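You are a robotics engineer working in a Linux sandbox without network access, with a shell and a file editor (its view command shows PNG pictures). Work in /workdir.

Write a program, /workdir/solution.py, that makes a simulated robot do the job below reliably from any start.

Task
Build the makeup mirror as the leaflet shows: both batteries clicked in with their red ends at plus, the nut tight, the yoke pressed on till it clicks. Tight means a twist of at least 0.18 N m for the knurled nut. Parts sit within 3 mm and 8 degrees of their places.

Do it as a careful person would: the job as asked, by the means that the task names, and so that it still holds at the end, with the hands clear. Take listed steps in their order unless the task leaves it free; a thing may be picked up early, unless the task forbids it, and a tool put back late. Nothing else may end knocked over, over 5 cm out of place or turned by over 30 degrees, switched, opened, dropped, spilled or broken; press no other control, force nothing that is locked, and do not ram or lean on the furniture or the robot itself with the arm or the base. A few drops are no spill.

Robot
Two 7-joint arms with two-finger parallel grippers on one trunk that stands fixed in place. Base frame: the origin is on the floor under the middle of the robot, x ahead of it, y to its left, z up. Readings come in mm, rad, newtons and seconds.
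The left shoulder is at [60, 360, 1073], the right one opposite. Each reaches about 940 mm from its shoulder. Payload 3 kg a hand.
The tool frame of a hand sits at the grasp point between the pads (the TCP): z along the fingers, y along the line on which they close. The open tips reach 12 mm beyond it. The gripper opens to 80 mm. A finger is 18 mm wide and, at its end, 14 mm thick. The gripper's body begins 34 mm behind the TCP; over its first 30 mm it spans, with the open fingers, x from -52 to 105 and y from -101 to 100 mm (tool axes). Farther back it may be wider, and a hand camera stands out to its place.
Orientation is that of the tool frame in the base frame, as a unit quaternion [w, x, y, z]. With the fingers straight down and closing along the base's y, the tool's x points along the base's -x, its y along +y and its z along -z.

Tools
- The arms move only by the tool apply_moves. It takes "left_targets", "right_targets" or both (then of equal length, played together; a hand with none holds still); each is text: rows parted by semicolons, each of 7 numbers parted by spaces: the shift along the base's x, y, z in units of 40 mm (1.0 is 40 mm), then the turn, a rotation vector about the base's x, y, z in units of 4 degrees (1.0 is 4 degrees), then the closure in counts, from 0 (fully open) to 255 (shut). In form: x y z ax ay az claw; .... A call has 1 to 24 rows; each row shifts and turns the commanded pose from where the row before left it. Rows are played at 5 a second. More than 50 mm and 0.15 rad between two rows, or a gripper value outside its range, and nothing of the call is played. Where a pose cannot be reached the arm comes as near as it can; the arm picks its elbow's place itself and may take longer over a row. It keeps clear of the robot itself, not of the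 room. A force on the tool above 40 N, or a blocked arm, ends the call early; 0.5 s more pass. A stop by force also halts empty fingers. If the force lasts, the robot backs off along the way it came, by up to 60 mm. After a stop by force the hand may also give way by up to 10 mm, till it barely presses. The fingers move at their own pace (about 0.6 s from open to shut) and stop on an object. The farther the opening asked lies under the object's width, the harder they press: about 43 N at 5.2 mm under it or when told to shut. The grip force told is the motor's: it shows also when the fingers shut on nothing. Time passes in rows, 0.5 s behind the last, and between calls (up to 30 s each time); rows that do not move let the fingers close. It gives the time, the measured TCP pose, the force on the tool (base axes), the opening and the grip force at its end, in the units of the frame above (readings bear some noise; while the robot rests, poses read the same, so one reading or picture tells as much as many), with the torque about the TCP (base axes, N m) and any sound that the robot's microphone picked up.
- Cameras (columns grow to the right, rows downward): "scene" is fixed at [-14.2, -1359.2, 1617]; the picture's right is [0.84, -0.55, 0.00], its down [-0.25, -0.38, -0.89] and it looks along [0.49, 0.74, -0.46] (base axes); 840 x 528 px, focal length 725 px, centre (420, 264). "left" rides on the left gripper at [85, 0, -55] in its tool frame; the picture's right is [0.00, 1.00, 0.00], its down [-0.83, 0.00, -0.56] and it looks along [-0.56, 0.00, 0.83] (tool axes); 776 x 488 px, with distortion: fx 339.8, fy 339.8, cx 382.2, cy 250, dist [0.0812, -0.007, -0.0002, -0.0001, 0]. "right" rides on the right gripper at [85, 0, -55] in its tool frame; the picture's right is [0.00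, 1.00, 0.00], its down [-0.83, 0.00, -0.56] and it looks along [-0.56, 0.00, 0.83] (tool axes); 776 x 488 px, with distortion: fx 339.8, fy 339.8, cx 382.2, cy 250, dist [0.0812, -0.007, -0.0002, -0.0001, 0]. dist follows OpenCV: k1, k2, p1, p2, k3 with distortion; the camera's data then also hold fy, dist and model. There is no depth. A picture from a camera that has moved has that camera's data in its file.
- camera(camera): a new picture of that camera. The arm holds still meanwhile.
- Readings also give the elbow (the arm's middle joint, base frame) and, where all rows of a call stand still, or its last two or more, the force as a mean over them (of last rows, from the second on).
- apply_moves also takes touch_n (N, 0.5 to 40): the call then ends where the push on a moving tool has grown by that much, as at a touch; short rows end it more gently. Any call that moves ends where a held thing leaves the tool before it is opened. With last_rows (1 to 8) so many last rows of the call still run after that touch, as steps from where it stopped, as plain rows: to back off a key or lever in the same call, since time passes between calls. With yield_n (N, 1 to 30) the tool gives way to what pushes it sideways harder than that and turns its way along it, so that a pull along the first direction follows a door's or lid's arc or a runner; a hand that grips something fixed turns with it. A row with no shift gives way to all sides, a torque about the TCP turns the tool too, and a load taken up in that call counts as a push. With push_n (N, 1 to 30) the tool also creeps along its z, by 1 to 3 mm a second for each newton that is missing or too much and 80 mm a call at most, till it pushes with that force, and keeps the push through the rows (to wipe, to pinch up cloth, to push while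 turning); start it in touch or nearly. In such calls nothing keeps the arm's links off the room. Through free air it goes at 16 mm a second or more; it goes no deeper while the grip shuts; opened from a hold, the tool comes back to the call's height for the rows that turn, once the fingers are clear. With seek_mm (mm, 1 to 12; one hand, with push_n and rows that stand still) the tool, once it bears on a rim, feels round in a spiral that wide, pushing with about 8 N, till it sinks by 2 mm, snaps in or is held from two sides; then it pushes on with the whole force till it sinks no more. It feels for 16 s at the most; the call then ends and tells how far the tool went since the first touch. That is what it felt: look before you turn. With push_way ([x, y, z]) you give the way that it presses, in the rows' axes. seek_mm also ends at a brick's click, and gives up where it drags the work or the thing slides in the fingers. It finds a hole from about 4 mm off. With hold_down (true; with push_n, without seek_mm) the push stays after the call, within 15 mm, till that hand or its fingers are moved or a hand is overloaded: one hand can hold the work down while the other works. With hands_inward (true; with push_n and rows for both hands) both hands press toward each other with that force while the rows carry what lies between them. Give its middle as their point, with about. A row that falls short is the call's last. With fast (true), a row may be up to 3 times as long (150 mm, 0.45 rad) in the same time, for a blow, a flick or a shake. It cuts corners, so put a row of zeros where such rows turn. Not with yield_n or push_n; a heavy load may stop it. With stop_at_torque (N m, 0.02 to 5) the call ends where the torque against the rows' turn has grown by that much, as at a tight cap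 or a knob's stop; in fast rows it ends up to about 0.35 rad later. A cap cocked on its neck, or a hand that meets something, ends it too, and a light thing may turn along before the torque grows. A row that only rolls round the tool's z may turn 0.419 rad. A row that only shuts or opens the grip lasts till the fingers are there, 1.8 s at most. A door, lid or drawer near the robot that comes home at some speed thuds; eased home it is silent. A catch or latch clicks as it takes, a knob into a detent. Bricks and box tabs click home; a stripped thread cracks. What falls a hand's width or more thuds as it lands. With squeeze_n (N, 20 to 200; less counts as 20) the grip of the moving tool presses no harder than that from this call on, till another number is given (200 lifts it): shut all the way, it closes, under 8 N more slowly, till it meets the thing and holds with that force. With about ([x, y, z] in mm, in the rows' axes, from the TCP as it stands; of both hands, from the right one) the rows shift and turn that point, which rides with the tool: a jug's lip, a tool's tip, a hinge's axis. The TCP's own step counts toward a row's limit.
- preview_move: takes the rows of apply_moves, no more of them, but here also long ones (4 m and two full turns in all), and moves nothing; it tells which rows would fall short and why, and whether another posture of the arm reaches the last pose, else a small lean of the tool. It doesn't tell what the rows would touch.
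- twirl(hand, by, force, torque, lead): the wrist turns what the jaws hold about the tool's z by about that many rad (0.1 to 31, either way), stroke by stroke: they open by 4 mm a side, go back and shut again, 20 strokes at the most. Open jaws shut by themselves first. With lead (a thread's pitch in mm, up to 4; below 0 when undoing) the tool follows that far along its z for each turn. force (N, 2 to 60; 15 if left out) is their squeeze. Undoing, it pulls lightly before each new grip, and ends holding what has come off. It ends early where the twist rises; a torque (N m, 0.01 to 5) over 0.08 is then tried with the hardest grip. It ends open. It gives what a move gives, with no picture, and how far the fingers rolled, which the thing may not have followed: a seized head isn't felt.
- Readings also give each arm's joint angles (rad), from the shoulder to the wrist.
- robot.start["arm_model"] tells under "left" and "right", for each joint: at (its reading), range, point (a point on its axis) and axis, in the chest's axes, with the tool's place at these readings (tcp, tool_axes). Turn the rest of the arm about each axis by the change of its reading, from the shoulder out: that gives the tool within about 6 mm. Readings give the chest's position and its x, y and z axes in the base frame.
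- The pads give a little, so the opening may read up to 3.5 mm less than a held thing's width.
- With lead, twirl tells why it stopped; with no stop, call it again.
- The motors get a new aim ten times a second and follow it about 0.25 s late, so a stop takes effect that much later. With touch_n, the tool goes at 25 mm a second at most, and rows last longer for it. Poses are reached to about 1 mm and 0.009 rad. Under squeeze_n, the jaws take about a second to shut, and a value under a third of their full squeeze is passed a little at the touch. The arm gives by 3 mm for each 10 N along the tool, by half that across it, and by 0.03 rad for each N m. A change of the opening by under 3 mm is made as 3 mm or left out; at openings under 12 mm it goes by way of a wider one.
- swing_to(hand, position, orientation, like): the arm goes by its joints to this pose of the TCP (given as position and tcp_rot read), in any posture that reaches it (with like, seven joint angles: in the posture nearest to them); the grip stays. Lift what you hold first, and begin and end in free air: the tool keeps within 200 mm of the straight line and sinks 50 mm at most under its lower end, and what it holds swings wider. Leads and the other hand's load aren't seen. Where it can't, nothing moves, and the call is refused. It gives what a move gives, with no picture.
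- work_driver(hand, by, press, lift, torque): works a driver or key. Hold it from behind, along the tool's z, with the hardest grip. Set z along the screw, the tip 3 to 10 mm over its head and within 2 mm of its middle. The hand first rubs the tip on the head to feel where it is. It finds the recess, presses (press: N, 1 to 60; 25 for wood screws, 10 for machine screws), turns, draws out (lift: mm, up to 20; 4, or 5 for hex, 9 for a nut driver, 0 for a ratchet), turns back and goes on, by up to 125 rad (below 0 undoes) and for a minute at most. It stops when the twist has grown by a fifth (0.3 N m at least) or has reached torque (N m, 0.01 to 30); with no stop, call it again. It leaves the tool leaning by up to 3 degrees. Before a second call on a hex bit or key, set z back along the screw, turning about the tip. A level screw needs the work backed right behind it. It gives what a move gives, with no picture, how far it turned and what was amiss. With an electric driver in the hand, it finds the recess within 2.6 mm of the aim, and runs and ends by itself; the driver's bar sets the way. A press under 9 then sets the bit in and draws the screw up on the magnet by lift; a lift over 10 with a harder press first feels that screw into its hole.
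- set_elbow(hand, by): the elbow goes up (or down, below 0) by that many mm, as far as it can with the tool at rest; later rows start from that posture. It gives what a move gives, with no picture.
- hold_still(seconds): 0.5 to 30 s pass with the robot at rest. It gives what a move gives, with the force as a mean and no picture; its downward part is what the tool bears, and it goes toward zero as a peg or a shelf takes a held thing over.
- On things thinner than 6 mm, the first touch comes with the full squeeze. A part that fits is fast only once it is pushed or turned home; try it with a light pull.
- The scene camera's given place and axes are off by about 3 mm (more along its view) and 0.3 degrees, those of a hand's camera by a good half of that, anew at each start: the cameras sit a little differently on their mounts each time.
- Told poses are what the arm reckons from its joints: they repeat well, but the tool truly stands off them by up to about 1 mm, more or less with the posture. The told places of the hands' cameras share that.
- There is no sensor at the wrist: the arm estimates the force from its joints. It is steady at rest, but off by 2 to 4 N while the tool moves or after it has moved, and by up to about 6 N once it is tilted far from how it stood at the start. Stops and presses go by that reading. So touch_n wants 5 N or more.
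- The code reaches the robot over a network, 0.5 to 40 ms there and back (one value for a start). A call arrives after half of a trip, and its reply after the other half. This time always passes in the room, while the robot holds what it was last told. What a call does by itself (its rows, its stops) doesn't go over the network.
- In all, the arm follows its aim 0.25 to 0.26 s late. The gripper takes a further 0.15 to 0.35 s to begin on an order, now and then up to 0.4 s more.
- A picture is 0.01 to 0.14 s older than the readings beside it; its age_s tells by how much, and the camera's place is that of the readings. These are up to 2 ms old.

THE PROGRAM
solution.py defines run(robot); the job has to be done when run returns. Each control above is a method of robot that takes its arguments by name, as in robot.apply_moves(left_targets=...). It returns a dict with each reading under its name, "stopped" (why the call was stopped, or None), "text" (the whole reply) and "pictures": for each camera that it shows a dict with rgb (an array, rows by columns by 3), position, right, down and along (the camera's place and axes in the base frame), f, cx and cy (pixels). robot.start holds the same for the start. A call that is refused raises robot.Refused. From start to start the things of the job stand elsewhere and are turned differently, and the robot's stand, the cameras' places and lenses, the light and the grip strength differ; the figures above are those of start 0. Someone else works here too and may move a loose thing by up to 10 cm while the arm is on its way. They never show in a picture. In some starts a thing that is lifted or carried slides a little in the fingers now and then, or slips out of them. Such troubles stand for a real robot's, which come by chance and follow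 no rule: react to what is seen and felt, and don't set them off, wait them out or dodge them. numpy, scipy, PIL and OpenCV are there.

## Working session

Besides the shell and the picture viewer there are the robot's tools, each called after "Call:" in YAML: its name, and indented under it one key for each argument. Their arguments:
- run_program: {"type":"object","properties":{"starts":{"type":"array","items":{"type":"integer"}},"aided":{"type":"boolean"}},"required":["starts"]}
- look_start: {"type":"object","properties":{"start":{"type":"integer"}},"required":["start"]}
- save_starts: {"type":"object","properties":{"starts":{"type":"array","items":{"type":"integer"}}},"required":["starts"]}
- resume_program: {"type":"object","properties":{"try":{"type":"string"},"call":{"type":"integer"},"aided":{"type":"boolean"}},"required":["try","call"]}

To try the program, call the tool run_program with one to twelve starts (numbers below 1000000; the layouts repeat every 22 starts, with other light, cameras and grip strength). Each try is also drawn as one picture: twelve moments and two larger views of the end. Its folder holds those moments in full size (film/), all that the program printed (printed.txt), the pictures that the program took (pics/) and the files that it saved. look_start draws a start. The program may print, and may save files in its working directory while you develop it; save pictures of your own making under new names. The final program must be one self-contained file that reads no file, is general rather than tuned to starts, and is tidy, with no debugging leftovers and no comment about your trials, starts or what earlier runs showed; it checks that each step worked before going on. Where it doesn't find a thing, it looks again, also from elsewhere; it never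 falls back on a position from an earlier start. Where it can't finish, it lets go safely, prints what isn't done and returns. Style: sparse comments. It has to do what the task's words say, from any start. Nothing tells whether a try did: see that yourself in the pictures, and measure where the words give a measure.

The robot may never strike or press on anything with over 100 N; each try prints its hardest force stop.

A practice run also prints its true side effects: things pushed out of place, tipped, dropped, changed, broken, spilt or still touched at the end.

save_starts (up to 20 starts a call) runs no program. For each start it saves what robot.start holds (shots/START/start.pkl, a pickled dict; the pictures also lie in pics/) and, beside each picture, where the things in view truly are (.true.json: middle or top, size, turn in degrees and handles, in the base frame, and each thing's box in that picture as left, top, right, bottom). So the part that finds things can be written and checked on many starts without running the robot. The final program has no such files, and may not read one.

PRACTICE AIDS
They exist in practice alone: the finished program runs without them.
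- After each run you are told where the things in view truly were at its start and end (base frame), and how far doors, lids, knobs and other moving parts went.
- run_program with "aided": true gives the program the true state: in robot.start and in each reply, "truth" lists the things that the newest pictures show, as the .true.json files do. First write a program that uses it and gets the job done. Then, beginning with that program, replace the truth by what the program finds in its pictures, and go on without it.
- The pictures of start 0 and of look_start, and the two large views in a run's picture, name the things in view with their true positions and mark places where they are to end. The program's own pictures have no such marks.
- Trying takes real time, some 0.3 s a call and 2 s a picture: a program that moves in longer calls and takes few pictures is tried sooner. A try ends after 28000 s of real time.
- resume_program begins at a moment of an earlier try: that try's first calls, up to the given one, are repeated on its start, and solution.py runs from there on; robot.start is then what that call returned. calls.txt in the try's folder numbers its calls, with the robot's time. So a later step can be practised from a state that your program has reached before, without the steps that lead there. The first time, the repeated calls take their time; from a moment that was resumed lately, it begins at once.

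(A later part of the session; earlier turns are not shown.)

```bash
cd /workdir; ls; ls dev dev/src; wc -l dev/src/*.py; cat /tmp/t.py; cat dev/mk
```

```text
dev
pics
runs
shots
solution.py
start0
dev:
build.py
dv.py
ed.py
geo.py
layouts.py
lg
lib0.py
lib1.py
mk
mont.py
off.py
refine.py
sm
src
src_v1
src_v2
views.py
vis0.py
vis1.py

dev/src:
a2_parts.py
a_vision.py
b_arm.py
c_plan.py
d_job.py
x1.py
x2.py
z_debug.py
  104 dev/src/a2_parts.py
  427 dev/src/a_vision.py
  176 dev/src/b_arm.py
  182 dev/src/c_plan.py
  716 dev/src/d_job.py
    6 dev/src/x1.py
    9 dev/src/x2.py
   56 dev/src/z_debug.py
 1676 total
import sys,time; sys.path.insert(0,'/workdir/dev')
import off,pickle,numpy as np
m=off.load()
for s in (0,5,6):
    j=off.job_of(m,'025_start%d'%s,'the yoke7'); j.arm=j.right; t=time.time()
    j.slide_rest=lambda goal: print('slide',m.f1(goal[:3,3]),j.plan_slide(goal)[0],m.f1(j.plan_slide(goal)[1][:3,3]),m.tilt_and_yaw(j.loose['head rest']@j.plan_slide(goal)[1]),j.right.slack(j.loose['head rest']@j.plan_slide(goal)[1]))
    j.pull_rest([j.base@m.shifted(x,179*m.Z) for x in m.HALF_TURN]); print(time.time()-t)
#!/bin/bash
cd /workdir; python3 dev/build.py a_vision a2_parts b_arm c_plan d_job ${1:-x1}
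```

```bash
cd /workdir; cat dev/src/d_job.py
```

```text
# ---------------------------------------------------------------- looking

LOOKOUTS = {"left": (150,), "right": (-130, -460)}
PARKED = {"left": stand(530, 150, 1380, hand(0)), "right": stand(500, -480, 1120, hand(0))}
BATTERIES = "battery 1", "battery 2"


class Watcher(Table):
    """Moves the cameras about and keeps track of the things."""

    def __init__(self, robot):
        super().__init__()
        self.robot = robot
        self.left, self.right = Arm(robot, "left"), Arm(robot, "right")
        self.arm, self.lost = self.left, set()
        self.held = self.held_width = self.hold = self.first_hold = None

    def use(self, arm):
        if arm is not self.arm:
            self.park()
            self.arm = arm

    def park(self):
        self.arm.opening = OPEN
        self.travel(PARKED[self.arm.side])

    def travel(self, goal):
        load = apply(self.hold, SKINS[kind(self.held)]) if self.held else None
        poses = self.plan_way(self.arm, goal, load)
        poses = drop_test(self, poses)  #D
        stopped = poses and self.arm.play(poses)
        if stopped:
            raise Trouble(stopped)
        if max(gap(self.arm.pose, goal)) > 3:
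            self.arm.go(goal)

    def survey(self):
        self.views = []
        for arm in (self.left, self.right):
            self.use(arm)
            pictures = [self.robot.start["pictures"][arm.side]]
            for y in LOOKOUTS[arm.side]:
                arm.go(stand(570, y, 1030, hand(0, 12)))
                pictures.insert(0, arm.look().picture)
            for picture in pictures[::-1]:
                if not arm.calibrated:
                    arm.calibrate(picture)
            self.views += [arm.view_of(picture) for picture in pictures]
            arm.wood = wood_colour(arm.view_of(pictures[0]))
        self.find_wall()
        for name, stance in LAID_OUT.items():
            found = sightings(name, [stance], self.views)
            for i, key in enumerate(BATTERIES if name == "battery" else (name,)):
                if i < len(found):
                    self.note(key, found[i])
                elif name != "leaflet":
                    self.lost.add(key)
            if found and name in ("leaflet", "base", "head", "yoke"):
                for view in self.views:
                    view.cover.append((SOLIDS[name], found[0]))
        if not self.lost.intersection(BATTERIES):
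            first, second = (self.loose[key] for key in BATTERIES)
            self.loose["battery rest"] = frame((first + second)[:3, 3] / 2, first[:3, :3])

    def note(self, key, T):
        on_rest = key in ("yoke", "head") and T[2, 2] > 0.99 and abs((T - LAID_OUT[key].pose)[2, 3]) < 5
        for each in (key, key + " rest") if on_rest else (key,):
            self.loose[each] = T
            self.lost.discard(each)
        note_pose('note', key, T, self.robot)  #D

    def look(self):
        view = self.arm.look()
        if self.held:
            self.check_hold(view)
        return view

    def check_hold(self, view):
        """Measures how the part lies in the fingers, and hides it in the view."""
        name = kind(self.held)
        if abs(self.arm.width - self.held_width) > 3:
            raise Trouble(f"the {name} slipped out")
        (T, share), (slid, slid_share) = (
            fit(SOLIDS[name], view.tool @ self.first_hold, [view], wider * np.array(PARTS[name].doubt), view.tool, search)
            for wider, search in ((1, 12), (2.5, 30)))
        log('hold', name, '%.2f %.2f' % (share, slid_share), f1(six_of(inv(view.tool) @ T @ inv(self.first_hold))), f1(six_of(inv(view.tool) @ slid @ inv(self.first_hold))))  #D
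        note_fit(name, view, view.tool @ self.first_hold, T, share)  #D
        if slid_share > share + 0.08:
            T, share = slid, slid_share
        if share > 0.3:
            self.hold = inv(view.tool) @ T
            if max(gap(self.hold, self.first_hold)) > 4:
                self.first_hold = self.hold
        note_pose('held', name, view.tool @ self.hold, self.robot)  #D
        view.cover.append((SOLIDS[name], view.tool @ self.hold))

    def look_at(self, point, distance, bearing=0, slanted=False):
        """Takes a picture of a point from about that far and that side; gives None where the arm has no room for it."""
        arm, points = self.arm, self.obstacles()
        tries = [(1, 20), (1, 5), (1, -10), (1.3, 5), (1.3, -10), (1.3, -25), (1.8, -25)]
        for farther, lean in [(1, -5)] * slanted + tries:
            T = frame(rotation=hand(heading(point - arm.shoulder) + bearing, lean))
            T = shifted(T, point - apply(T @ arm.mount, farther * distance * np.array([0, -0.1, 1])))
            if arm.slack(T) > 10 and self.room(arm, T, [OPEN], points) > 25:
                arm.opening = OPEN
                self.travel(T)
                return self.look()
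        return None

    def model(self, key):
        """A thing's solids; the base's include what is fitted on it, as far as that shows."""
        if key != "base":
            return SOLIDS[kind(key)]
        solids = BASE[:1] + ROD if self.has("cover") else BASE
        if self.has("cover") and not self.has("yoke"):
            solids = solids + BLADE
        return solids + [solid.raised(T[2, 3]) for name, T in self.fitted if name not in ("battery", "head") for solid in SOLIDS[name]]

    def find(self, key):
        """Looks for a thing however it lies: first where it was, then all over the table, and from several sides."""
        self.use(self.right)
        name, stances, below = kind(key), FALLEN[kind(key)], 0
        if key == "base" and self.has("cover"):
            name, stances, below = "cover", [Stance(COVER_COLOURS, on_table(PARTS["cover"].seat))], PARTS["cover"].seat
        known = [(kind(other), T) for other, T in self.loose.items() if other not in self.lost]
        if "base" not in self.lost:
            known += [(other, self.base @ T) for other, T in self.fitted]
        spots = [(*self.loose[key][:2, 3], TABLE)] if key in self.loose else []
        spots += [(700, y, TABLE) for y in (-100, -450, 220)]
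        for bearing, spot in itertools.product((0, 70, -70), np.array(spots)):
            views = [view for view in (self.look_at(spot, 330, bearing), self.look_at(spot, 330, bearing + 60, True)) if view]
            for view in views:
                view.cover += [(SOLIDS[other], T) for other, T in known if other in ("leaflet", "head", "yoke", "column", name)]
            for T in sightings(name, stances, views, [(v - 270, v + 270) for v in spot[:2]])[:3] if views else ():
                if all(norm(middle_of(name, T) - middle_of(name, taken)) > 10 for other, taken in known if other == name):
                    if self.confirm(key, shifted(T, -below * Z), views, bearing - 60):
                        return
        raise Trouble(f"the {kind(key)} was not found")

    def confirm(self, key, T, views, bearing):
        """Takes a closer look at a sighting from another side, and notes its pose if it holds."""
        before, self.loose[key] = self.loose.get(key), T
        middle = middle_of(kind(key), T)
        close = self.look_at(middle, 220, bearing, True) or self.look_at(middle, 220)
        if close:
            flat, leaning = (fit(self.model(key), T, [close] + views, spread, frame(middle), 14) for spread in (ON_TABLE, ANYHOW))
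            log('confirm %.2f %.2f' % (flat[1], leaning[1]))  #D
            T, share = leaning if leaning[1] > flat[1] + 0.03 and key in PARTS and key != "base" else flat
            note_fit(key, close, self.loose[key], T, share)  #D
            if share > 0.4:
                self.note(key, levelled(kind(key), T))
                return True
        del self.loose[key]
        if before is not None:
            self.loose[key] = before
        return False

    def locate(self, keys):
        for key in self.lost.intersection(keys):
            self.find(key)

    def measure(self, key, view, limit, spread=ON_TABLE):
        """Refits a loose thing in a view, where it is expected within the limit."""
        before = self.loose[key]
        T, share = fit(self.model(key), before, [view], np.array(spread), upright_pivot(before), 14)
        note_fit(key, view, before, T, share, self.model(key))  #D
        note_pose('measure %.2f' % share, key, T, self.robot)  #D
        if share < 0.38 or norm(T[:3, 3] - before[:3, 3]) > limit:
            self.lost.add(key)
            raise Trouble(f"the {kind(key)} is not where it was")
        self.loose[key] = T

    def check_base(self, view):
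        self.measure("base", view, 12, (2.5, 2.5, 1, 0.2, 0.2, 1.5))

    def turn_by_marks(self, views):
        T = fit(BASE[:2], self.base, views, ON_TABLE, search=14)[0]
        marks = grid_of((36, 38.7, 41.5), (-SLOT, SLOT), 16)
        return [(views[-1].sample("red", apply(T @ spin, marks)), T @ spin) for spin in spins(Z, range(0, 360, 2))]

    def turn_by_shape(self, views):
        shape = [solid.raised(PARTS["yoke"].seat) for solid in YOKE] if self.has("yoke") else BLADE
        fits = [fit(shape, self.base @ spin, views, np.array([1, 1, 1, 0.1, 0.1, 8]), shifted(self.base, 108 * Z), 6)
                for spin in spins(Z, range(-90, 90, 10))]
        return [(share, frame(self.base[:3, 3], turn(Z, heading(T[:, 0])))) for T, share in fits]

    def read_base(self):
        """Finds the base's exact place and turn: by its plus marks, else by the blade or the yoke."""
        self.use(self.right)
        self.locate(["base"])
        covered, views = self.has("cover"), []
        height, distance = (150, 250) if self.has("yoke") else (108, 85) if covered else (20, 250)
        for bearing in (0, 70, 180, -70):
            view = self.look_at(apply(self.base, height * Z), distance, bearing)
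            if view is None:
                continue
            views.append(view)
            if covered:
                self.check_base(view)
            if len(views) > covered:
                merit, T = max(self.turn_by_shape(views) if covered else self.turn_by_marks(views), key=lambda option: option[0])
                note_pose('turn %.2f' % merit, 'base', T, self.robot)  #D
                if merit > 0.35:
                    self.loose["base"] = T
                    return self.check_base(view)
        self.lost.add("base")
        raise Trouble("the base's turn was not seen")

    def lies_on(self, key, seat, above=3.5):
        """Whether a loose part was last seen at a seat in the base, or up to that much above it."""
        if key not in self.loose or key in self.lost:
            return False
        name = kind(key)
        T = inv(self.base @ seat) @ self.loose[key]
        T = T @ FLIPS[name] if name in FLIPS and T[2, 2] < 0 else T
        axes = (0,) if name == "battery" else (2,) if name in ROUND else (0, 2)
        return norm(T[:2, 3]) < 6 and -4 < T[2, 3] < above and all(T[i, i] > math.cos(math.radians(7)) for i in axes)

    def check_seat(self, key, seat, view):
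        """Makes sure by sight that a part which was let go is at its seat."""
        name = kind(key)
        if name != "cover":
            self.check_base(view)
        expected = self.base @ seat
        view.cover.append((ROD + BLADE, self.base))
        aside = 4 if name == "cover" else 1
        T, share = fit(SOLIDS[name], expected, [view], np.array([aside, aside, 3, 2, 2, 2]), search=14)
        note_fit(name, view, expected, T, share)  #D
        log('seat', name, '%.2f' % share, f1(six_of(inv(expected) @ T)))  #D
        if share < 0.38:
            self.lost.add(key)
            raise Trouble(f"the {name} is not on the base")
        if name == "cover" and norm((T - expected)[:3, 3]) < 15:
            self.loose["base"] = shifted(self.base, (T - expected)[:3, 3] * (1, 1, 0))
        self.note(key, T)
        if not self.lies_on(key, seat):
            raise Trouble(f"the {name} is not seated")

    def count_in(self, key, seat):
        del self.loose[key]
        self.fitted.append((kind(key), seat))


# ---------------------------------------------------------------- handling

class Handler(Watcher):
    """Takes, carries and sets down the parts."""

    def follow(self, key, pose, view, limit):
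        """Measures a thing anew, and moves a hand pose along with it."""
        before = self.loose[key]
        self.measure(key, view, limit)
        spun = turn(Z, 0 if key in ROUND and abs(before[2, 2]) > 0.99 else six_of(self.loose[key] @ inv(before))[5])
        return frame(spun @ (pose - before)[:3, 3] + (*self.loose[key][:2, 3], before[2, 3]), spun @ pose[:3, :3])

    def pick(self, key, pose):
        arm, name = self.arm, kind(key)
        part = PARTS[name]
        arm.opening = OPEN
        self.travel(shifted(pose, 70 * Z))
        pose = self.follow(key, pose, arm.look(), 15)
        arm.go(shifted(pose, 22 * Z), step=20)
        pose = self.follow(key, pose, arm.look(), 4)
        arm.jaws(part.opening)
        self.lost.add(key)
        arm.go(pose, step=5, within=1.2, touch_n=10)
        width = arm.jaws(0)
        if not part.widths[0] - 2 < width < part.widths[-1] + 2:
            raise Trouble(f"the grip on the {name} failed")
        self.lost.discard(key)
        hold = right_way_up(name, inv(pose) @ self.loose.pop(key))
        if name == "yoke" and width > np.mean(part.widths):
            # The pads settle on the nearest flats of the hub.
            askew = wrap(2 * heading(hold[:, 0])) / 2
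            hold = frame(rotation=turn(Z, math.copysign(11.25, askew) - askew)) @ hold
        self.held, self.held_width, self.hold, self.first_hold = key, width, hold, hold
        arm.rise(25, 10)

    def release(self, extra):
        """Lets go; the part counts as lost till it has been seen again."""
        key, self.held = self.held, None
        self.loose[key] = self.arm.pose @ self.hold
        self.lost.add(key)
        self.arm.jaws(min(OPEN, self.held_width + extra))
        return key

    def set_in(self, pose, slack=6):
        """Lowers the held part till it touches, feels for the way on if it is too high, and makes sure that it went all the way."""
        arm, floor = self.arm, (pose @ self.hold)[2, 3]
        arm.clicked = False
        for seeks_left in (2, 1, 0):
            arm.lower(arm.pose[2, 3] - pose[2, 3] + 5, 8, 3)
            log('left to go %.1f' % (arm.pose[2, 3] - pose[2, 3]))  #D
            if arm.pose[2, 3] - pose[2, 3] < 2.5 and arm.width > self.held_width - 3:
                return
            self.look()
            if (arm.pose @ self.hold)[2, 3] < floor + slack:
                return
            if seeks_left:
                arm.seek()
        raise Trouble(f"the {kind(self.held)} did not go on")

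    def put_down(self, targets):
        arm, name = self.arm, kind(self.held)
        self.look()
        cost, target, pose = self.plan_place(arm, name, self.hold, targets, self.obstacles(), 2)
        if cost == math.inf:
            raise Trouble(f"the {name} cannot be put down as it is held")
< truncated lines 311-403 >
..., targets):
        """Slides the head's rest toward the robot, no farther than the hand needs to take the head."""
        rest = self.loose["head rest"]
        if self.rest_home is None:
            self.rest_home = rest
        nearby = cKDTree(self.obstacles("head", "head rest")[:, :2])
        inward = unit((self.right.shoulder - rest[:3, 3]) * (1, 1, 0))
        for distance, aside in itertools.product(range(30, 221, 15), (0, -25, 25, -50, 50)):
            goal = shifted(rest, distance * turn(Z, aside) @ inward)
            swept = np.concatenate([apply(shifted(rest, k * (goal - rest)[:3, 3]), SKINS["head rest"]) for k in (0.3, 0.65, 1)])
            if nearby.query(swept[:, :2])[0].min() > 12 and self.plan_slide(goal)[0] < math.inf:
                self.loose["head rest"] = goal
                cost = self.plan_fetch("head", targets, goal)[0]
                self.loose["head rest"] = rest
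                if cost < 9:
                    log('rest goes by', distance, aside)  #D
                    return self.slide_rest(goal)
        raise Trouble("the head is out of reach")

    def fetch(self, keys, seats):
        """Has the right hand take one of the parts, so that it can be put at one of the seats in the base."""
        targets = [self.base @ seat for seat in seats]
        if self.held:
            if self.arm is self.right and self.plan_place(self.arm, kind(self.held), self.hold, targets, self.obstacles(), 2)[0] < math.inf:
                if self.held != "yoke" or self.held_width > np.mean(PARTS["yoke"].widths):
                    return
            self.put_aside()
        self.locate(keys)
        for last in (False, True):
            cost, pose, key = min(((*self.plan_fetch(key, targets, self.loose[key]), key) for key in keys), key=lambda plan: plan[0])
            if pose is not None:
                self.use(self.right)
                return self.pick(key, pose)
            if last:
                raise Trouble(f"the {kind(key)} cannot be gripped where it is")
            if key != "head":
                self.bring_closer(key, targets)
            elif self.loose["head"][2, 2] > 0.99:
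                self.pull_rest(targets)

    def align(self, seats, above, aside=0.0):
        """Brings the held part exactly over one of its seats, that much above it; gives the seat and the hand's pose there."""
        arm, name = self.arm, kind(self.held)
        self.look()
        cost, target, pose = self.plan_place(arm, name, self.hold, [self.base @ seat for seat in seats], self.obstacles(), 2)
        if cost == math.inf:
            raise Trouble(f"the {name} cannot be put on as it is held")
        seat, off = inv(self.base) @ target, (arm.pose @ self.hold - target)[:3, 3]
        if name in ROUND and norm(off[:2]) < 5 and off[2] < above - 8:
            return seat, shifted(arm.pose, -off[2] * Z)
        for _ in range(3):
            self.travel(shifted(pose, (above + 22) * Z - aside * unit(pose[:3, 0] * (1, 1, 0))))
            self.check_base(self.look())
            before, pose = pose, self.base @ seat @ inv(self.hold)
            if max(gap(before, pose)) < 5:
                break
        arm.go(shifted(pose, (above + 22) * Z), step=20)
        arm.go(shifted(pose, (above + 8) * Z), step=20, touch_n=10)
        arm.go(shifted(pose, above * Z), step=20, within=1.0, touch_n=10)
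        return seat, pose

    def press_home(self, over):
        """Presses with the shut fingertips, which touch the part at that pose; tells whether it clicked."""
        arm = self.right
        if norm((arm.pose - over)[:3, 3]) > 25:
            arm.opening = 40
            self.travel(shifted(over, 30 * Z))
        else:
            arm.rise(max(10, over[2, 3] - arm.pose[2, 3] + 5))
        arm.go(shifted(over, 11 * Z), within=1)
        arm.jaws(0)
        arm.lower(14, 6, 2)
        arm.press()
        log('click', arm.clicked, 'height %.1f' % (arm.pose[2, 3] - over[2, 3]))  #D
        arm.rise(15)
        return arm.clicked

    def recover(self):
        """Frees the hand after a mishap, and notes a part that it has lost."""
        arm = self.arm
        arm.reading = self.robot.hold_still(seconds=1.0)
        if self.held and abs(arm.width - self.held_width) > 3:
            key = self.release(0)
            self.loose[key] = frame((*self.loose[key][:2, 3], TABLE))
        if not self.held:
            arm.jaws(min(OPEN, arm.width + 14))
        if arm.pose[2, 3] < TABLE + 260:
            arm.move(shifted(arm.pose, (10 if self.held in ROUND else 30) * Z), 10)

    def let_go(self):
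        """Empties the hand: onto a free place if it can, else onto whatever is below."""
        try:
            self.put_aside()
        except Trouble:
            self.recover()
        if self.held:
            self.arm.lower(self.arm.pose[2, 3] - TABLE, 7)
            self.release(18)
            self.arm.rise(45)


# ---------------------------------------------------------------- the steps

PITCH = 1.75
TWIST = 0.32


class Job(Handler):
    def __init__(self, robot):
        super().__init__(robot)
        self.rest_home = None

    def handy(self, T, points, spare):
        """Whether the right hand can do all the work on a base that stands there."""
        arm, radial = self.right, heading(T[:3, 3] - self.right.shoulder)
        poses = [stand(*T[:2, 3], TABLE + height, hand(radial)) for height in (90, 270)]
        if not self.has("cover"):
            poses += [T @ stand(0, side * SLOT, height) @ grip_at(0, 10, -8, 90 * side) for side in SIDES for height in (38, 90)]
        if min(map(arm.slack, poses)) < spare:
            return False
        poses += [stand(*T[:2, 3], TABLE + 94, hand(radial + yaw)) for yaw in range(-100, 201, 30)]
        return all(self.room(arm, pose, [60], points) > spare for pose in poses)

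    def set_base(self):
        """Reads the base, and shifts or turns it a little where the hand could not work on it."""
        if self.held:
            self.put_aside()
        self.read_base()
        points, base = self.obstacles("base"), self.base
        if self.handy(base, points, 3) or self.has("cover"):
            return
        nearby = cKDTree(points[:, :2])
        for x, y, angle in sorted(grid_of(range(-160, 161, 10), range(-160, 161, 10), range(-45, 46, 5)), key=lambda v: norm(v * (1, 1, 1.5))):
            place = frame(base[:3, 3] + (x, y, 0), turn(Z, angle) @ base[:3, :3])
            if nearby.query(place[:2, 3])[0] > 75 and self.handy(place, points, 16) and self.is_bare(place[:3, 3], 75, nearby):
                log('base goes by', x, y, angle)  #D
                pose = self.plan_grip(self.right, "base", [place])[1]
                if pose is not None:
                    self.pick("base", pose)
                    self.put_down([place])
                    return self.read_base()
                break
        raise Trouble("the base is out of reach")

    def put_battery(self):
        arm, keys = self.right, [key for key in BATTERIES if key in self.loose or key in self.lost or key == self.held]
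        taken = [T[1, 3] for name, T in self.fitted if name == "battery"]
        slots = [stand(0, y, PARTS["battery"].seat) for y in (-SLOT, SLOT) if y not in taken]
        if not self.held:
            self.locate(keys)
        key, slot = next(((key, slot) for key in keys for slot in slots if self.lies_on(key, slot, 9)), (None, None))
        arm.clicked = False
        if key is None:
            seats = [shifted(slot, 11 * Z) @ spin for slot in slots for spin in spins(X, range(-60, 61, 5))]
            self.fetch(keys, seats)
            slot = stand(0, self.align(seats, 5)[0][1, 3].round(), PARTS["battery"].seat)
            arm.lower(14, 6, 2)
            key = self.release(8)
        self.press_home(self.base @ slot @ grip_at(7, 10, -12, math.copysign(90, slot[1, 3])))
        arm.opening = OPEN
        arm.rise(50)
        view = arm.look()
        self.check_seat(key, slot, view)
        minus, plus = (view.sample("red", apply(self.base @ slot, grid_of((15 * end, 19 * end), 0, 0))) for end in SIDES)
        log('red ends', f2((minus, plus)))  #D
        if minus > plus + 0.3:
            self.lost.add(key)
            raise Trouble("the battery lies the wrong way round")
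        self.count_in(key, slot)

    def thread_on(self, name):
        """Lowers the cover, the column or the nut over the rod; the nut stays on top of the thread."""
        arm, height = self.right, PARTS[name].seat + (10 if name == "nut" else 0)
        seat = stand(0, 0, height)
        self.locate([name])
        if not self.lies_on(name, seat):
            seats = [seat @ spin for spin in ANY_YAW]
            self.fetch([name], seats)
            self.set_in(self.align(seats, 113 - height, 110 if name == "cover" else 0)[1])
            self.release(18)
            arm.rise(124 - height)
            arm.jaws(OPEN)
        self.check_seat(name, seat, arm.look())
        self.count_in(name, seat)

    def stroke_nut(self, yaw, firmly):
        """Turns the nut by one stroke of the wrist; gives the angle and whether the twist stopped it."""
        arm, nut = self.right, self.fitted[-1][1]
        arm.spin((yaw - tilt_and_yaw(arm.pose)[1] + 20) % 360 - 20)
        arm.go(stand(*self.base[:2, 3], TABLE + nut[2, 3] + 14, hand(yaw)), within=1)
        if abs(arm.jaws(0) - PARTS["nut"].widths[0]) > 2.5:
            raise Trouble("the grip on the nut failed")
        start = tilt_and_yaw(arm.pose)[1]
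        stopped = arm.spin(-280, 5, stop_at_torque=TWIST, push_n=20, push_way=[0, 0, -1]) if firmly else arm.spin(-280)
        angle = (start - tilt_and_yaw(arm.pose)[1] + 20) % 360 - 20
        nut[2, 3] = max(PARTS["nut"].seat, nut[2, 3] - PITCH * angle / 360)
        arm.jaws(44)
        log('turned %.0f' % angle, 'to %.1f' % nut[2, 3])  #D
        if stopped and "torque" not in stopped:
            raise Trouble(stopped)
        return angle, bool(stopped)

    def screw_nut(self):
        """Runs the nut down, then turns it, with the base pressed down, till the twist stops two strokes running."""
        arm, nut, seat = self.right, self.fitted[-1][1], PARTS["nut"].seat
        yaw = heading(self.base[:3, 3] - arm.shoulder) - arm.roll_range[0] - 20
        arm.opening = 44
        self.travel(stand(*self.base[:2, 3], TABLE + 140, hand(yaw)))
        self.check_base(arm.look())
        note_nut(self)  #D
        while nut[2, 3] > seat + 2.4:
            self.stroke_nut(yaw, False)
        stopped = tight = False
        for _ in range(7):
            stopped_before, (angle, stopped) = stopped, self.stroke_nut(yaw, True)
            tight = stopped_before and stopped and angle < 45
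            if tight:
                break
        arm.rise(45)
        arm.jaws(OPEN)
        view = arm.look()
        note_nut(self)  #D
        self.check_base(view)
        fits = [fit(NUT, self.base @ stand(0, 0, seat + up), [view], np.array([0.5, 0.5, 3, 0.5, 0.5, 0.1])) for up in (0, 5, 10)]
        height = (inv(self.base) @ max(fits, key=lambda option: option[1])[0])[2, 3]
        log('nut height %.1f' % height, 'tight', tight)  #D
        if height > seat + 3:
            nut[2, 3] = height
        if height > seat + 3 or not tight:
            raise Trouble("the nut is not tight")

    def put_yoke(self):
        arm, seats = self.right, [shifted(spin, PARTS["yoke"].seat * Z) for spin in HALF_TURN]
        if not self.held:
            self.locate(["yoke"])
        seat = next((seat for seat in seats if self.lies_on("yoke", seat, 6)), None)
        if seat is None:
            arm.clicked = False
            self.fetch(["yoke"], seats)
            seat, pose = self.align(seats, 19)
            self.set_in(pose)
            self.release(18)
            self.loose["base"] = shifted(self.base, (arm.pose - pose)[:3, 3] * (0.5, 0.5, 0))
        overs = [self.base @ seat @ grip_at(32.5, 0, yaw=yaw) for yaw in (-21, 21, 159, 201)]
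        clicked = self.press_home(min((over for over in overs if arm.slack(over) > -10), key=lambda over: gap(over, arm.pose)[1], default=overs[0]))
        arm.rise(70)
        arm.jaws(OPEN)
        self.check_seat("yoke", seat, arm.look())
        if not clicked:
            raise Trouble("the yoke did not click")
        self.count_in("yoke", seat)

    def put_head(self):
        arm, seats = self.right, [shifted(spin, PARTS["head"].seat * Z) for spin in HALF_TURN]
        self.locate(["head"])
        seat = next((seat for seat in seats if self.lies_on("head", seat)), None)
        if seat is None:
            self.fetch(["head"], seats)
            seat, pose = self.align(seats, 20)
            self.set_in(pose, 4)
            self.release(30)
            arm.rise(45)
            arm.jaws(OPEN)
        self.check_seat("head", seat, arm.look())
        self.count_in("head", seat)

    def put_rest_back(self):
        if self.rest_home is not None:
            self.locate(["head rest"])
            if self.loose["head rest"][:3, 0] @ self.rest_home[:3, 0] < 0:
                self.rest_home = self.rest_home @ HALF_TURN[1]
            self.slide_rest(self.rest_home)
            distance, angle = gap(self.loose["head rest"], self.rest_home)
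            if distance > 25 or angle > 15:
                raise Trouble("the head's rest is not back in its place")

    def attempt(self, title, step):
        """Tries a step till it works, freeing the hand and looking again after each mishap."""
        for _ in range(8):
            try:
                if "base" in self.lost and step != self.set_base:
                    self.set_base()
                step()
                return True
            except (Trouble, self.robot.Refused) as trouble:
                print(f"{title}: {str(trouble)[:70]}")
                log('TROUBLE', title, trouble)  #D
                self.recover()
        return False

    def steps(self):
        return [("looking over the table", self.survey), ("readying the base", self.set_base),
                ("the first battery", self.put_battery), ("the second battery", self.put_battery),
                *[(f"the {name}", functools.partial(self.thread_on, name)) for name in ROUND],
                ("tightening the nut", self.screw_nut), ("reading the blade", self.read_base), ("the yoke", self.put_yoke),
                ("the mirror head", self.put_head), ("putting the head's rest back", self.put_rest_back)]


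def work(job, steps):
    try:
        while steps and job.attempt(*steps[0]):
            save_state(job, steps[0][0])  #D
            steps.pop(0)
    except Exception as error:
        print(f"{steps[0][0]}: {error!r}")
        log(traceback.format_exc())  #D
    if steps:
        save_state(job, 'gave up')  #D
        print("Not done:", ", ".join(title for title, _ in steps))
    else:
        print("The mirror is built.")
    if job.held:
        job.attempt("letting go", job.let_go)
    job.attempt("clearing the hand", job.park)
```

```bash
cd /workdir; sed -n 308,408p dev/src/d_job.py
```

```text
        cost, target, pose = self.plan_place(arm, name, self.hold, targets, self.obstacles(), 2)
        if cost == math.inf:
            raise Trouble(f"the {name} cannot be put down as it is held")
        self.travel(shifted(pose, 20 * Z))
        self.look()
        pose = target @ inv(self.hold)
        if name == "head":
            self.set_in(pose)
        else:
            arm.go(shifted(pose, 16 * Z))
            arm.lower(arm.pose[2, 3] - pose[2, 3] + 2, 10 if name == "base" else 7, 3)
        key = self.release(18)
        arm.rise(45)
        arm.jaws(OPEN)
        self.loose[key] = levelled(name, target)
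        self.measure(key, arm.look(), 15)
        self.lost.discard(key)

    def places(self, key, near):
        """Ways to lay a part on bare table, the nearest first; each is a list of poses that look alike."""
        name, taken = kind(key), []
        nearby, radius = cKDTree(self.obstacles(key)[:, :2]), max(50, norm(SKINS[name][:, :2], axis=1).max() + 20)
        alike = spins(X, range(-60, 61, 10)) if name == "battery" else HALF_TURN if name == "yoke" else ANY_YAW
        spots = grid_of(range(500, 821, 15), range(-520, 300, 15), 0)
        for spot in spots[np.argsort(norm((spots - near)[:, :2], axis=1))]:
            in_reach = norm((spot - self.right.shoulder)[:2]) < (830 if name == "cover" else 760)
            if in_reach and all(norm(spot - old) > 40 for old in taken) and self.is_bare(spot, radius, nearby):
                taken.append(spot)
                for stance in FALLEN[name]:
                    for spin in spins(Z, range(0, 360, 45) if len(stance.yaws) > 1 else (0,)):
                        yield [shifted(spin @ stance.pose, spot) @ same for same in alike]

    def put_aside(self):
        """Lays the held part on the table, or the head back on its rest."""
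        name, points = kind(self.held), self.obstacles()
        options = [[self.loose["head rest"] @ spin for spin in HALF_TURN]] if name == "head" else self.places(self.held, self.arm.pose[:3, 3])
        for places in itertools.islice(options, 200):
            if self.plan_place(self.arm, name, self.hold, places, points)[0] < 25:
                return self.put_down(places)
        raise Trouble(f"there is no place for the {name}")

    def plan_fetch(self, key, targets, T):
        if key == "yoke" and T[2, 2] < 0.8:
            return math.inf, None
        return self.plan_grip(self.right, key, targets, T)

    def bring_closer(self, key, targets):
        """Has either hand move a part to where, and lay it so that, the right one can take it well."""
        here = self.loose[key]
        for places in itertools.islice(self.places(key, here[:3, 3]), 160):
            if self.plan_fetch(key, targets, levelled(kind(key), places[0]))[0] < 25:
                for arm in (self.right, self.left):
                    cost, pose = self.plan_grip(arm, key, places)
                    if cost < 40:
                        self.use(arm)
                        self.pick(key, pose)
                        return self.put_down(places)
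        self.lost.add(key)
        raise Trouble(f"the {kind(key)} cannot be gripped where it is")

    def plan_slide(self, goal):
        """The cost and the grip on a post of the head's rest that is easiest for sliding it to the goal."""
        points, own = self.obstacles("head", "head rest"), np.r_[SKINS["head rest"], SKINS["head"]]
        return min(((sum(self.effort(self.right, T @ grip, [27], points, apply(T, own)) for T in (self.loose["head rest"], goal)), grip)
                    for grip in POST_GRIPS), key=lambda plan: plan[0])

    def slide_rest(self, goal):
        """Slides the head's rest over the table, with the head if that is on it."""
        self.use(self.right)
        arm, loaded = self.right, "head" in self.loose
        cost, grip = self.plan_slide(goal)
        if cost == math.inf:
            raise Trouble("the head's rest is out of reach")
        self.lost.update(["head"] * loaded)
        back = stand(0, 0, -45)
        arm.opening = OPEN
        self.travel(self.loose["head rest"] @ grip @ back)
        self.measure("head rest", arm.look(), 15)
        self.lost.add("head rest")
        pose = frame((*self.loose["head rest"][:2, 3], LAID_OUT["head"].pose[2, 3]), turn(Z, heading(self.loose["head rest"][:, 0])))
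        try:
            arm.opening = 27
            arm.go(pose @ grip @ stand(0, 0, -20), step=10, within=1.2)
            arm.go(pose @ grip, step=5, within=1.2, touch_n=10)
            if abs(arm.jaws(0) - 17) > 3:
                raise Trouble("the grip on the head's rest failed")
            arm.go(shifted(frame((*goal[:2, 3], pose[2, 3]), turn(Z, heading(goal[:, 0]))) @ grip, 0.5 * Z), step=8)
            self.loose["head rest"] = arm.pose @ inv(grip)
        finally:
            arm.jaws(27)
            arm.move(arm.pose @ back, 10)
        arm.jaws(OPEN)
        self.measure("head rest", arm.look(), 20)
        self.note("head" if loaded else "head rest", self.loose["head rest"])

    def pull_rest(self, targets):
        """Slides the head's rest toward the robot, no farther than the hand needs to take the head."""
        rest = self.loose["head rest"]
        if self.rest_home is None:
            self.rest_home = rest
        nearby = cKDTree(self.obstacles("head", "head rest")[:, :2])
```

```bash
cd /workdir; cat dev/src/a2_parts.py dev/src/b_arm.py
```

```text
# ---------------------------------------------------------------- finding the parts

def on_table(height, rotation=np.eye(3)):
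    return frame((0, 0, TABLE + height), rotation)


def upright_ring(radius, y, angles):
    return [(radius * math.sin(a), y, radius * math.cos(a)) for a in np.radians(angles)]


@dataclass
class Stance:
    """A way for a thing to lie: the (colour, points) that show it, its pose at the origin, and the yaws and
    heights to try."""
    colours: list
    pose: np.ndarray
    yaws: range = range(1)
    lifts: tuple = (0,)


SHEET = frame((0, 0, 0), turn(X, -30))
LEAFLET = [Box((-211, 211), (0, 2), (0, 305))]
SOLIDS = {"leaflet": LEAFLET, "base": BASE, "head": HEAD, "yoke": YOKE, "cover": COVER, "battery": BATTERY, "nut": NUT,
          "column": COLUMN, "battery rest": [Box((-45, 45), (-40, 40), (-15, -7))],
          "yoke rest": [Box((-40, 40), (-40, 40), (-12, 0)), post(4, 0, 15)],
          "head rest": [Box((-85, 85), (-40, 40), (-73, -61))] + [Box((60 * s, 77 * s), (-9, 9), (-61, 5.5)) for s in SIDES]}
BATTERY_COLOURS = [("blue", grid_of(range(-20, 8, 6), 0, 0)), ("red", grid_of((15, 19, 22), 0, 0)),
                   ("no blue", grid_of((-18, -6, 6), (-12, 12), 0))]
YOKE_COLOURS = [("copper", [yoke_arc(a) for a in range(-75, 76, 10)]), ("copper", ring(6, 18, 6)),
                ("copper", mirrored((74.5, 0, 90), (68, 7, 90), (62, 7, 90)))]
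COVER_COLOURS = [("white", np.r_[ring(60, 24, 16), ring(35, 24, 8)]), ("no white", ring(80, 14, 16)),
                 ("no copper", ring(66, 20, 16)), ("white", ring(30, 24, 16))]
NUT_COLOURS = [("brass", ring(11, 12)), ("no brass", ring(22, 10))]
COLUMN_COLOURS = [("copper", np.r_[ring(8.8, 24, 8), ring(4, 6, 4)]), ("no copper", ring(19, 20))]
LAID_OUT = {
    "leaflet": Stance([("white", grid_of(range(-200, 201, 50), 0, (8, 40))), ("white", grid_of((-204, 204), 0, (8, 40))),
                       ("wood", grid_of(range(-200, 201, 25), -9, -5)), ("no white", grid_of((-220, 220), -2, (-3, 3)))],
                      on_table(0) @ SHEET, range(-135, -44, 2)),
    "base": Stance([("copper", ring(61.5, 16, 16)), ("white", ring(53, 16, 16)), ("no white", ring(70, 16))], on_table(0)),
    "head": Stance([("copper", upright_ring(58, 0, range(-70, 71, 14))), ("white", upright_ring(49, 8, range(0, 360, 20))),
                    ("no white", upright_ring(38, 8, range(0, 360, 30))), ("no wood", mirrored((66, 0, 7)))],
                   on_table(73), range(0, 360, 5)),
    "yoke": Stance(YOKE_COLOURS + [("no copper", mirrored((18, 14, 16), (35, 14, 24), (48, 14, 34)))], on_table(12), range(0, 180, 3)),
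    "cover": Stance(COVER_COLOURS, on_table(0)),
    "battery": Stance(BATTERY_COLOURS, on_table(15), range(0, 360, 10)),
    "nut": Stance(NUT_COLOURS + [("no white", ring(26, 10))], on_table(0)),
    "column": Stance(COLUMN_COLOURS + [("dark", ring(2, 24, 4)), ("no white", ring(26, 12))], on_table(0)),
}
ON_ITS_SIDE = turn(Y, 90)
FALLEN = {
    "base": [LAID_OUT["base"]],
    "head": [Stance(LAID_OUT["head"].colours, on_table(73), range(0, 360, 5), (0, 106)),
             Stance([("copper", upright_ring(56, 5, range(0, 360, 20))), ("white", upright_ring(49, 8, range(0, 360, 20))),
                     ("no white", upright_ring(38, 8, range(0, 360, 30))), ("brass", mirrored((64, 0, 3), (68, 0, -3)))],
                    on_table(8.2, turn(X, 90)), range(0, 180, 4), (0, 12))],
    "yoke": [Stance(LAID_OUT["yoke"].colours, on_table(0), range(0, 180, 3), (0, 12, 94)),
             Stance(YOKE_COLOURS + [("no copper", mirrored((18, 0, 32), (35, 0, 42), (25, 0, 2), (48, 0, 14), (45, 0, 75)))],
                    on_table(10.4, turn(X, 91)), range(0, 360, 3), (0, 12))],
    "cover": [Stance(COVER_COLOURS, on_table(0), lifts=(0, 16))],
    "battery": [Stance(BATTERY_COLOURS, on_table(7), range(0, 360, 10), (0, 8, 16, 24))],
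    "nut": [Stance(NUT_COLOURS, on_table(0), lifts=(0, 12, 40, 90)),
            Stance([("brass", grid_of(0, (-11, -5, 5, 11), (3, 9))), ("no brass", grid_of(0, (-9, 0, 9), (-14, 26)))],
                   on_table(15.5, ON_ITS_SIDE), range(0, 180, 10))],
    "column": [Stance(COLUMN_COLOURS + [("no copper", ring(2, 24, 4))], on_table(0), lifts=(0, 12, 40, 55)),
               Stance([("copper", grid_of(-6, (-6, 0, 6), (3, 12, 21))), ("no copper", grid_of(0, (-17, 17), (3, 12, 21))),
                       ("no copper", grid_of(0, (-7, 0, 7), (-12, 37)))], on_table(10.8, ON_ITS_SIDE), range(0, 180, 10), (0, 12, 40))],
    "head rest": [Stance([("no wood", mirrored((78, 33, -61), (40, 33, -61), (0, 33, -61), (30, 0, -61))),
                          ("wood", mirrored((95, 25, -73), (60, 50, -73), (0, 50, -73)))], on_table(73), range(0, 180, 3))],
}
ON_TABLE = np.array([4, 4, 0.8, 0.2, 0.2, 4])
ANYHOW = np.array([5, 5, 6, 8, 8, 8])
ROUND = ("cover", "column", "nut")
WHOLE_TABLE = (400, 1130), (-720, 480)


def upright_pivot(T):
    return frame(T[:3, 3])


def levelled(name, T):
    """The same pose, rolled so that the y axis of a lying cylinder is level."""
    if name != "battery" and (name not in ROUND or T[2, 2] > 0.99):
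        return T
    axis = T[:3, 0 if name == "battery" else 2]
    side = unit(np.cross(Z, axis))
    columns = [axis, side, np.cross(axis, side)] if name == "battery" else [np.cross(side, axis), side, axis]
    return frame(T[:3, 3], np.column_stack(columns))


def sightings(name, stances, views, area=WHOLE_TABLE):
    """The poses in which a thing seems to lie in an area, the likeliest first."""
    found = []
    for stance, lift in [(stance, lift) for stance in stances for lift in stance.lifts]:
        for score, T in detect(stance.colours, shifted(stance.pose, lift * Z), stance.yaws, views, area, 3):
            if score > 0.6:
                near = sorted(views, key=lambda view: norm(view.eye - T[:3, 3]))[:4]
                T, share = fit(SOLIDS[name], T, near, ON_TABLE, upright_pivot(T))
                found.append((score ** 2 * share, T))
    found.sort(key=lambda pair: -pair[0])
    log('sightings', name, ' '.join('%.2f %s z%.1f' % (m, f1(T[:3, 3]), T[2, 2]) for m, T in found[:5]))  #D
    poses = [T for merit, T in found if merit > 0.2]
    return [T for i, T in enumerate(poses) if all(norm((T - better)[:2, 3]) > 13 for better in poses[:i])]


# ---------------------------------------------------------------- arms

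DOWN = np.diag([-1.0, 1.0, -1.0])
OPEN = 80.0
Posture = collections.namedtuple("Posture", "wrist forearm bend roll")


class Trouble(Exception):
    """A step did not go as planned."""


def hand(yaw, lean=0.0, roll=0.0):
    """Fingers down with the camera toward yaw + 180; lean raises the camera's side."""
    return turn(Z, yaw) @ turn(X, roll) @ turn(Y, lean) @ DOWN


def shifted(T, by):
    return frame(T[:3, 3] + by, T[:3, :3])


def spins(axis, angles):
    return [frame(rotation=turn(axis, angle)) for angle in angles]


def tilt_and_yaw(T):
    axis = np.cross(-Z, T[:3, 2])
    tilt = unit(axis) * math.atan2(norm(axis), -T[2, 2])
    return tilt, heading(-Rot.from_rotvec(-tilt).apply(T[:3, 0]))


def gap(A, B):
    return norm(A[:3, 3] - B[:3, 3]), norm(six_of(inv(A) @ B)[3:])


class Arm:
    def __init__(self, robot, side):
        self.robot, self.side, self.reading, self.opening = robot, side, robot.start, OPEN
        chest = frame(robot.start["chest position"], np.transpose(robot.start["chest axes"]))
        self.shoulder = apply(chest, robot.start["arm_model"][side]["point"][0])
        model = robot.start["arm_model"][side]
        self.roll_range = np.sort(np.degrees(model["range"][6]) * np.dot(model["axis"][6], model["tool_axes"][2]))
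        self.told_mount = inv(self.pose) @ camera_pose(robot.start["pictures"][side])
        self.mount, self.calibrated, self.wood, self.clicked = self.told_mount, False, None, False

    def read(self, name):
        return np.array(self.reading[f"{self.side}_{name}"], float)

    @property
    def pose(self):
        return frame(self.read("position"), Rot.from_quat(np.roll(self.read("tcp_rot"), -1)).as_matrix())

    @property
    def width(self):
        return float(self.read("grip_width"))

    def posture(self, T):
        """Estimates the wrist's centre, the forearm's direction, and the wrist's bend and roll, with the elbow up."""
        flange, z = apply(T, (0, 0, -207)), T[:3, 2]
        wrist = flange - 88 * unit(flange - self.shoulder)
        for _ in range(3):
            span = wrist - self.shoulder
            length = np.clip(norm(span), 100, 719)
            corner = math.degrees(math.acos((length ** 2 + 393 ** 2 - 327 ** 2) / (2 * length * 393)))
            across_arm = unit(np.cross(Z, span))
            forearm = turn(across_arm, corner + 12) @ unit(span)
            pin = np.cross(forearm, z)
            sign = 1 if pin @ across_arm > -0.3 * norm(pin) else -1
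            pin = sign * unit(pin)
            wrist = flange - 88 * np.cross(z, pin)
        bend = sign * math.degrees(math.acos(np.clip(forearm @ z, -1, 1)))
        roll = math.degrees(math.atan2(np.cross(pin, T[:3, 1]) @ z, pin @ T[:3, 1]))
        middle = self.roll_range.mean()
        return Posture(wrist, forearm, bend, middle + wrap(roll - middle))

    def slack(self, T):
        """How far a pose lies inside the arm's reach; below 0 it is out of reach."""
        wrist, _, bend, roll = self.posture(T)
        return min(714 - norm(wrist - self.shoulder), bend + 10,
                   3 * (roll - self.roll_range[0] - 5), 3 * (self.roll_range[1] - roll - 5))

    def route(self, start, goal, step=40.0, spin=8.0):
        """Poses from start to goal, turning the way round that keeps the wrist in its range."""
        (tilt0, yaw0), (tilt1, yaw1) = tilt_and_yaw(start), tilt_and_yaw(goal)
        radial0, radial1 = (heading(T[:3, 3] - self.shoulder) for T in (start, goal))
        wanted = radial1 - radial0 - (self.posture(goal).roll - self.posture(start).roll)
        swing = wrap(yaw1 - yaw0)
        if abs(swing) > 20:
            swing += 360 * round((wanted - swing) / 360)
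        shift = goal[:3, 3] - start[:3, 3]
        count = math.ceil(max(norm(shift) / step, math.hypot(swing, np.degrees(norm(tilt1 - tilt0))) / spin, 1))
        speeds = np.r_[0.3, 0.7, np.ones(count - 2), 0.7, 0.3] if count > 1 else np.ones(1)
        return [frame(start[:3, 3] + k * shift, Rot.from_rotvec(tilt0 + k * (tilt1 - tilt0)).as_matrix()
                      @ hand(yaw0 + k * swing)) for k in np.cumsum(speeds) / speeds.sum()]

    def rows(self, start, poses):
        claw = round(255 * (1 - self.opening / OPEN))
        for a, b in zip([start] + poses, poses):
            spin = Rot.from_matrix(b[:3, :3] @ a[:3, :3].T).as_rotvec(degrees=True)
            yield " ".join(f"{v:.4f}" for v in np.r_[(b[:3, 3] - a[:3, 3]) / 40, spin / 4]) + f" {claw}"

    def play(self, poses, **options):
        """Moves through the poses; gives why the robot stopped early, or None."""
        rows = list(self.rows(self.pose, poses))
        for i in range(0, len(rows), 24):
            self.reading = self.robot.apply_moves(**{f"{self.side}_targets": ";".join(rows[i:i + 24])}, **options)
            self.clicked |= bool(re.search(r"^heard.*(snap|click)", self.reading["text"], re.M))
            if self.reading["stopped"]:
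                break
        log_move(self, poses[-1], len(rows), options)  #D
        return self.reading["stopped"]

    def move(self, goal, step=40.0, **options):
        return self.play(self.route(self.pose, goal, step), **options)

    def go(self, goal, step=40.0, within=None, **options):
        """A move through free air."""
        for _ in range(3):
            stopped = self.move(goal, step, **options)
            if stopped:
                raise Trouble(stopped)
            distance, angle = gap(self.pose, goal)
            if distance < (within or 3) and angle < (within or 2):
                return
        if distance > 4 or angle > 3:
            raise Trouble("a pose was out of reach")

    def lower(self, depth, force=8, step=4.0):
        """Goes straight down till it touches something; tells whether it did."""
        return bool(self.move(shifted(self.pose, -depth * Z), step, touch_n=force))

    def rise(self, height, step=20.0):
        stopped = self.move(shifted(self.pose, height * Z), step)
        if stopped:
            raise Trouble(stopped)

    def spin(self, degrees, step=20.0, **options):
        """Turns the downward hand about its own axis, anticlockwise from above."""
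        count = math.ceil(abs(degrees) / step + 1e-6)
        speeds = np.r_[0.4, np.ones(count), 0.4]
        return self.play([self.pose @ spin for spin in spins(-Z, degrees * np.cumsum(speeds) / speeds.sum())], **options)

    def seek(self):
        """Feels round for the hole under a part that bears on a rim."""
        self.play([self.pose] * 3, push_n=10, seek_mm=6, push_way=[0, 0, -1])

    def press(self):
        """Presses straight down, harder each time, till something has clicked; tells whether it has."""
        for force, step in ((24, 1.2), (32, 1.2), (39, 1.2), (39, 2.5), (39, 4)):
            if not self.clicked:
                self.lower(22, force, step)
        return self.clicked

    def jaws(self, opening):
        self.opening = opening
        self.play([self.pose] * 2)
        return self.width

    def view_of(self, picture):
        tool = camera_pose(picture) @ inv(self.told_mount)
        return View(picture, tool @ self.mount, tool, [(fingers(self.width), tool)], self.wood)

    def look(self):
        view = self.view_of(self.robot.camera(camera=self.side)["pictures"][self.side])
        note_view(view, self)  #D
        return view

    def calibrate(self, picture):
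        """Corrects the camera's mount by where the open fingers show in a picture."""
        camera = camera_pose(picture)
        tool = camera @ inv(self.told_mount)
        seen, share = fit(PADS, tool, [View(picture, camera, tool)], np.array([1.5, 1.5, 2.5, 0.15, 0.15, 0.15]), camera, 30)
        log('calib', self.side, f2(six_of(inv(tool) @ seen)), '%.2f' % share)  #D
        if share > 0.65:
            self.mount, self.calibrated = inv(seen) @ camera, True
```

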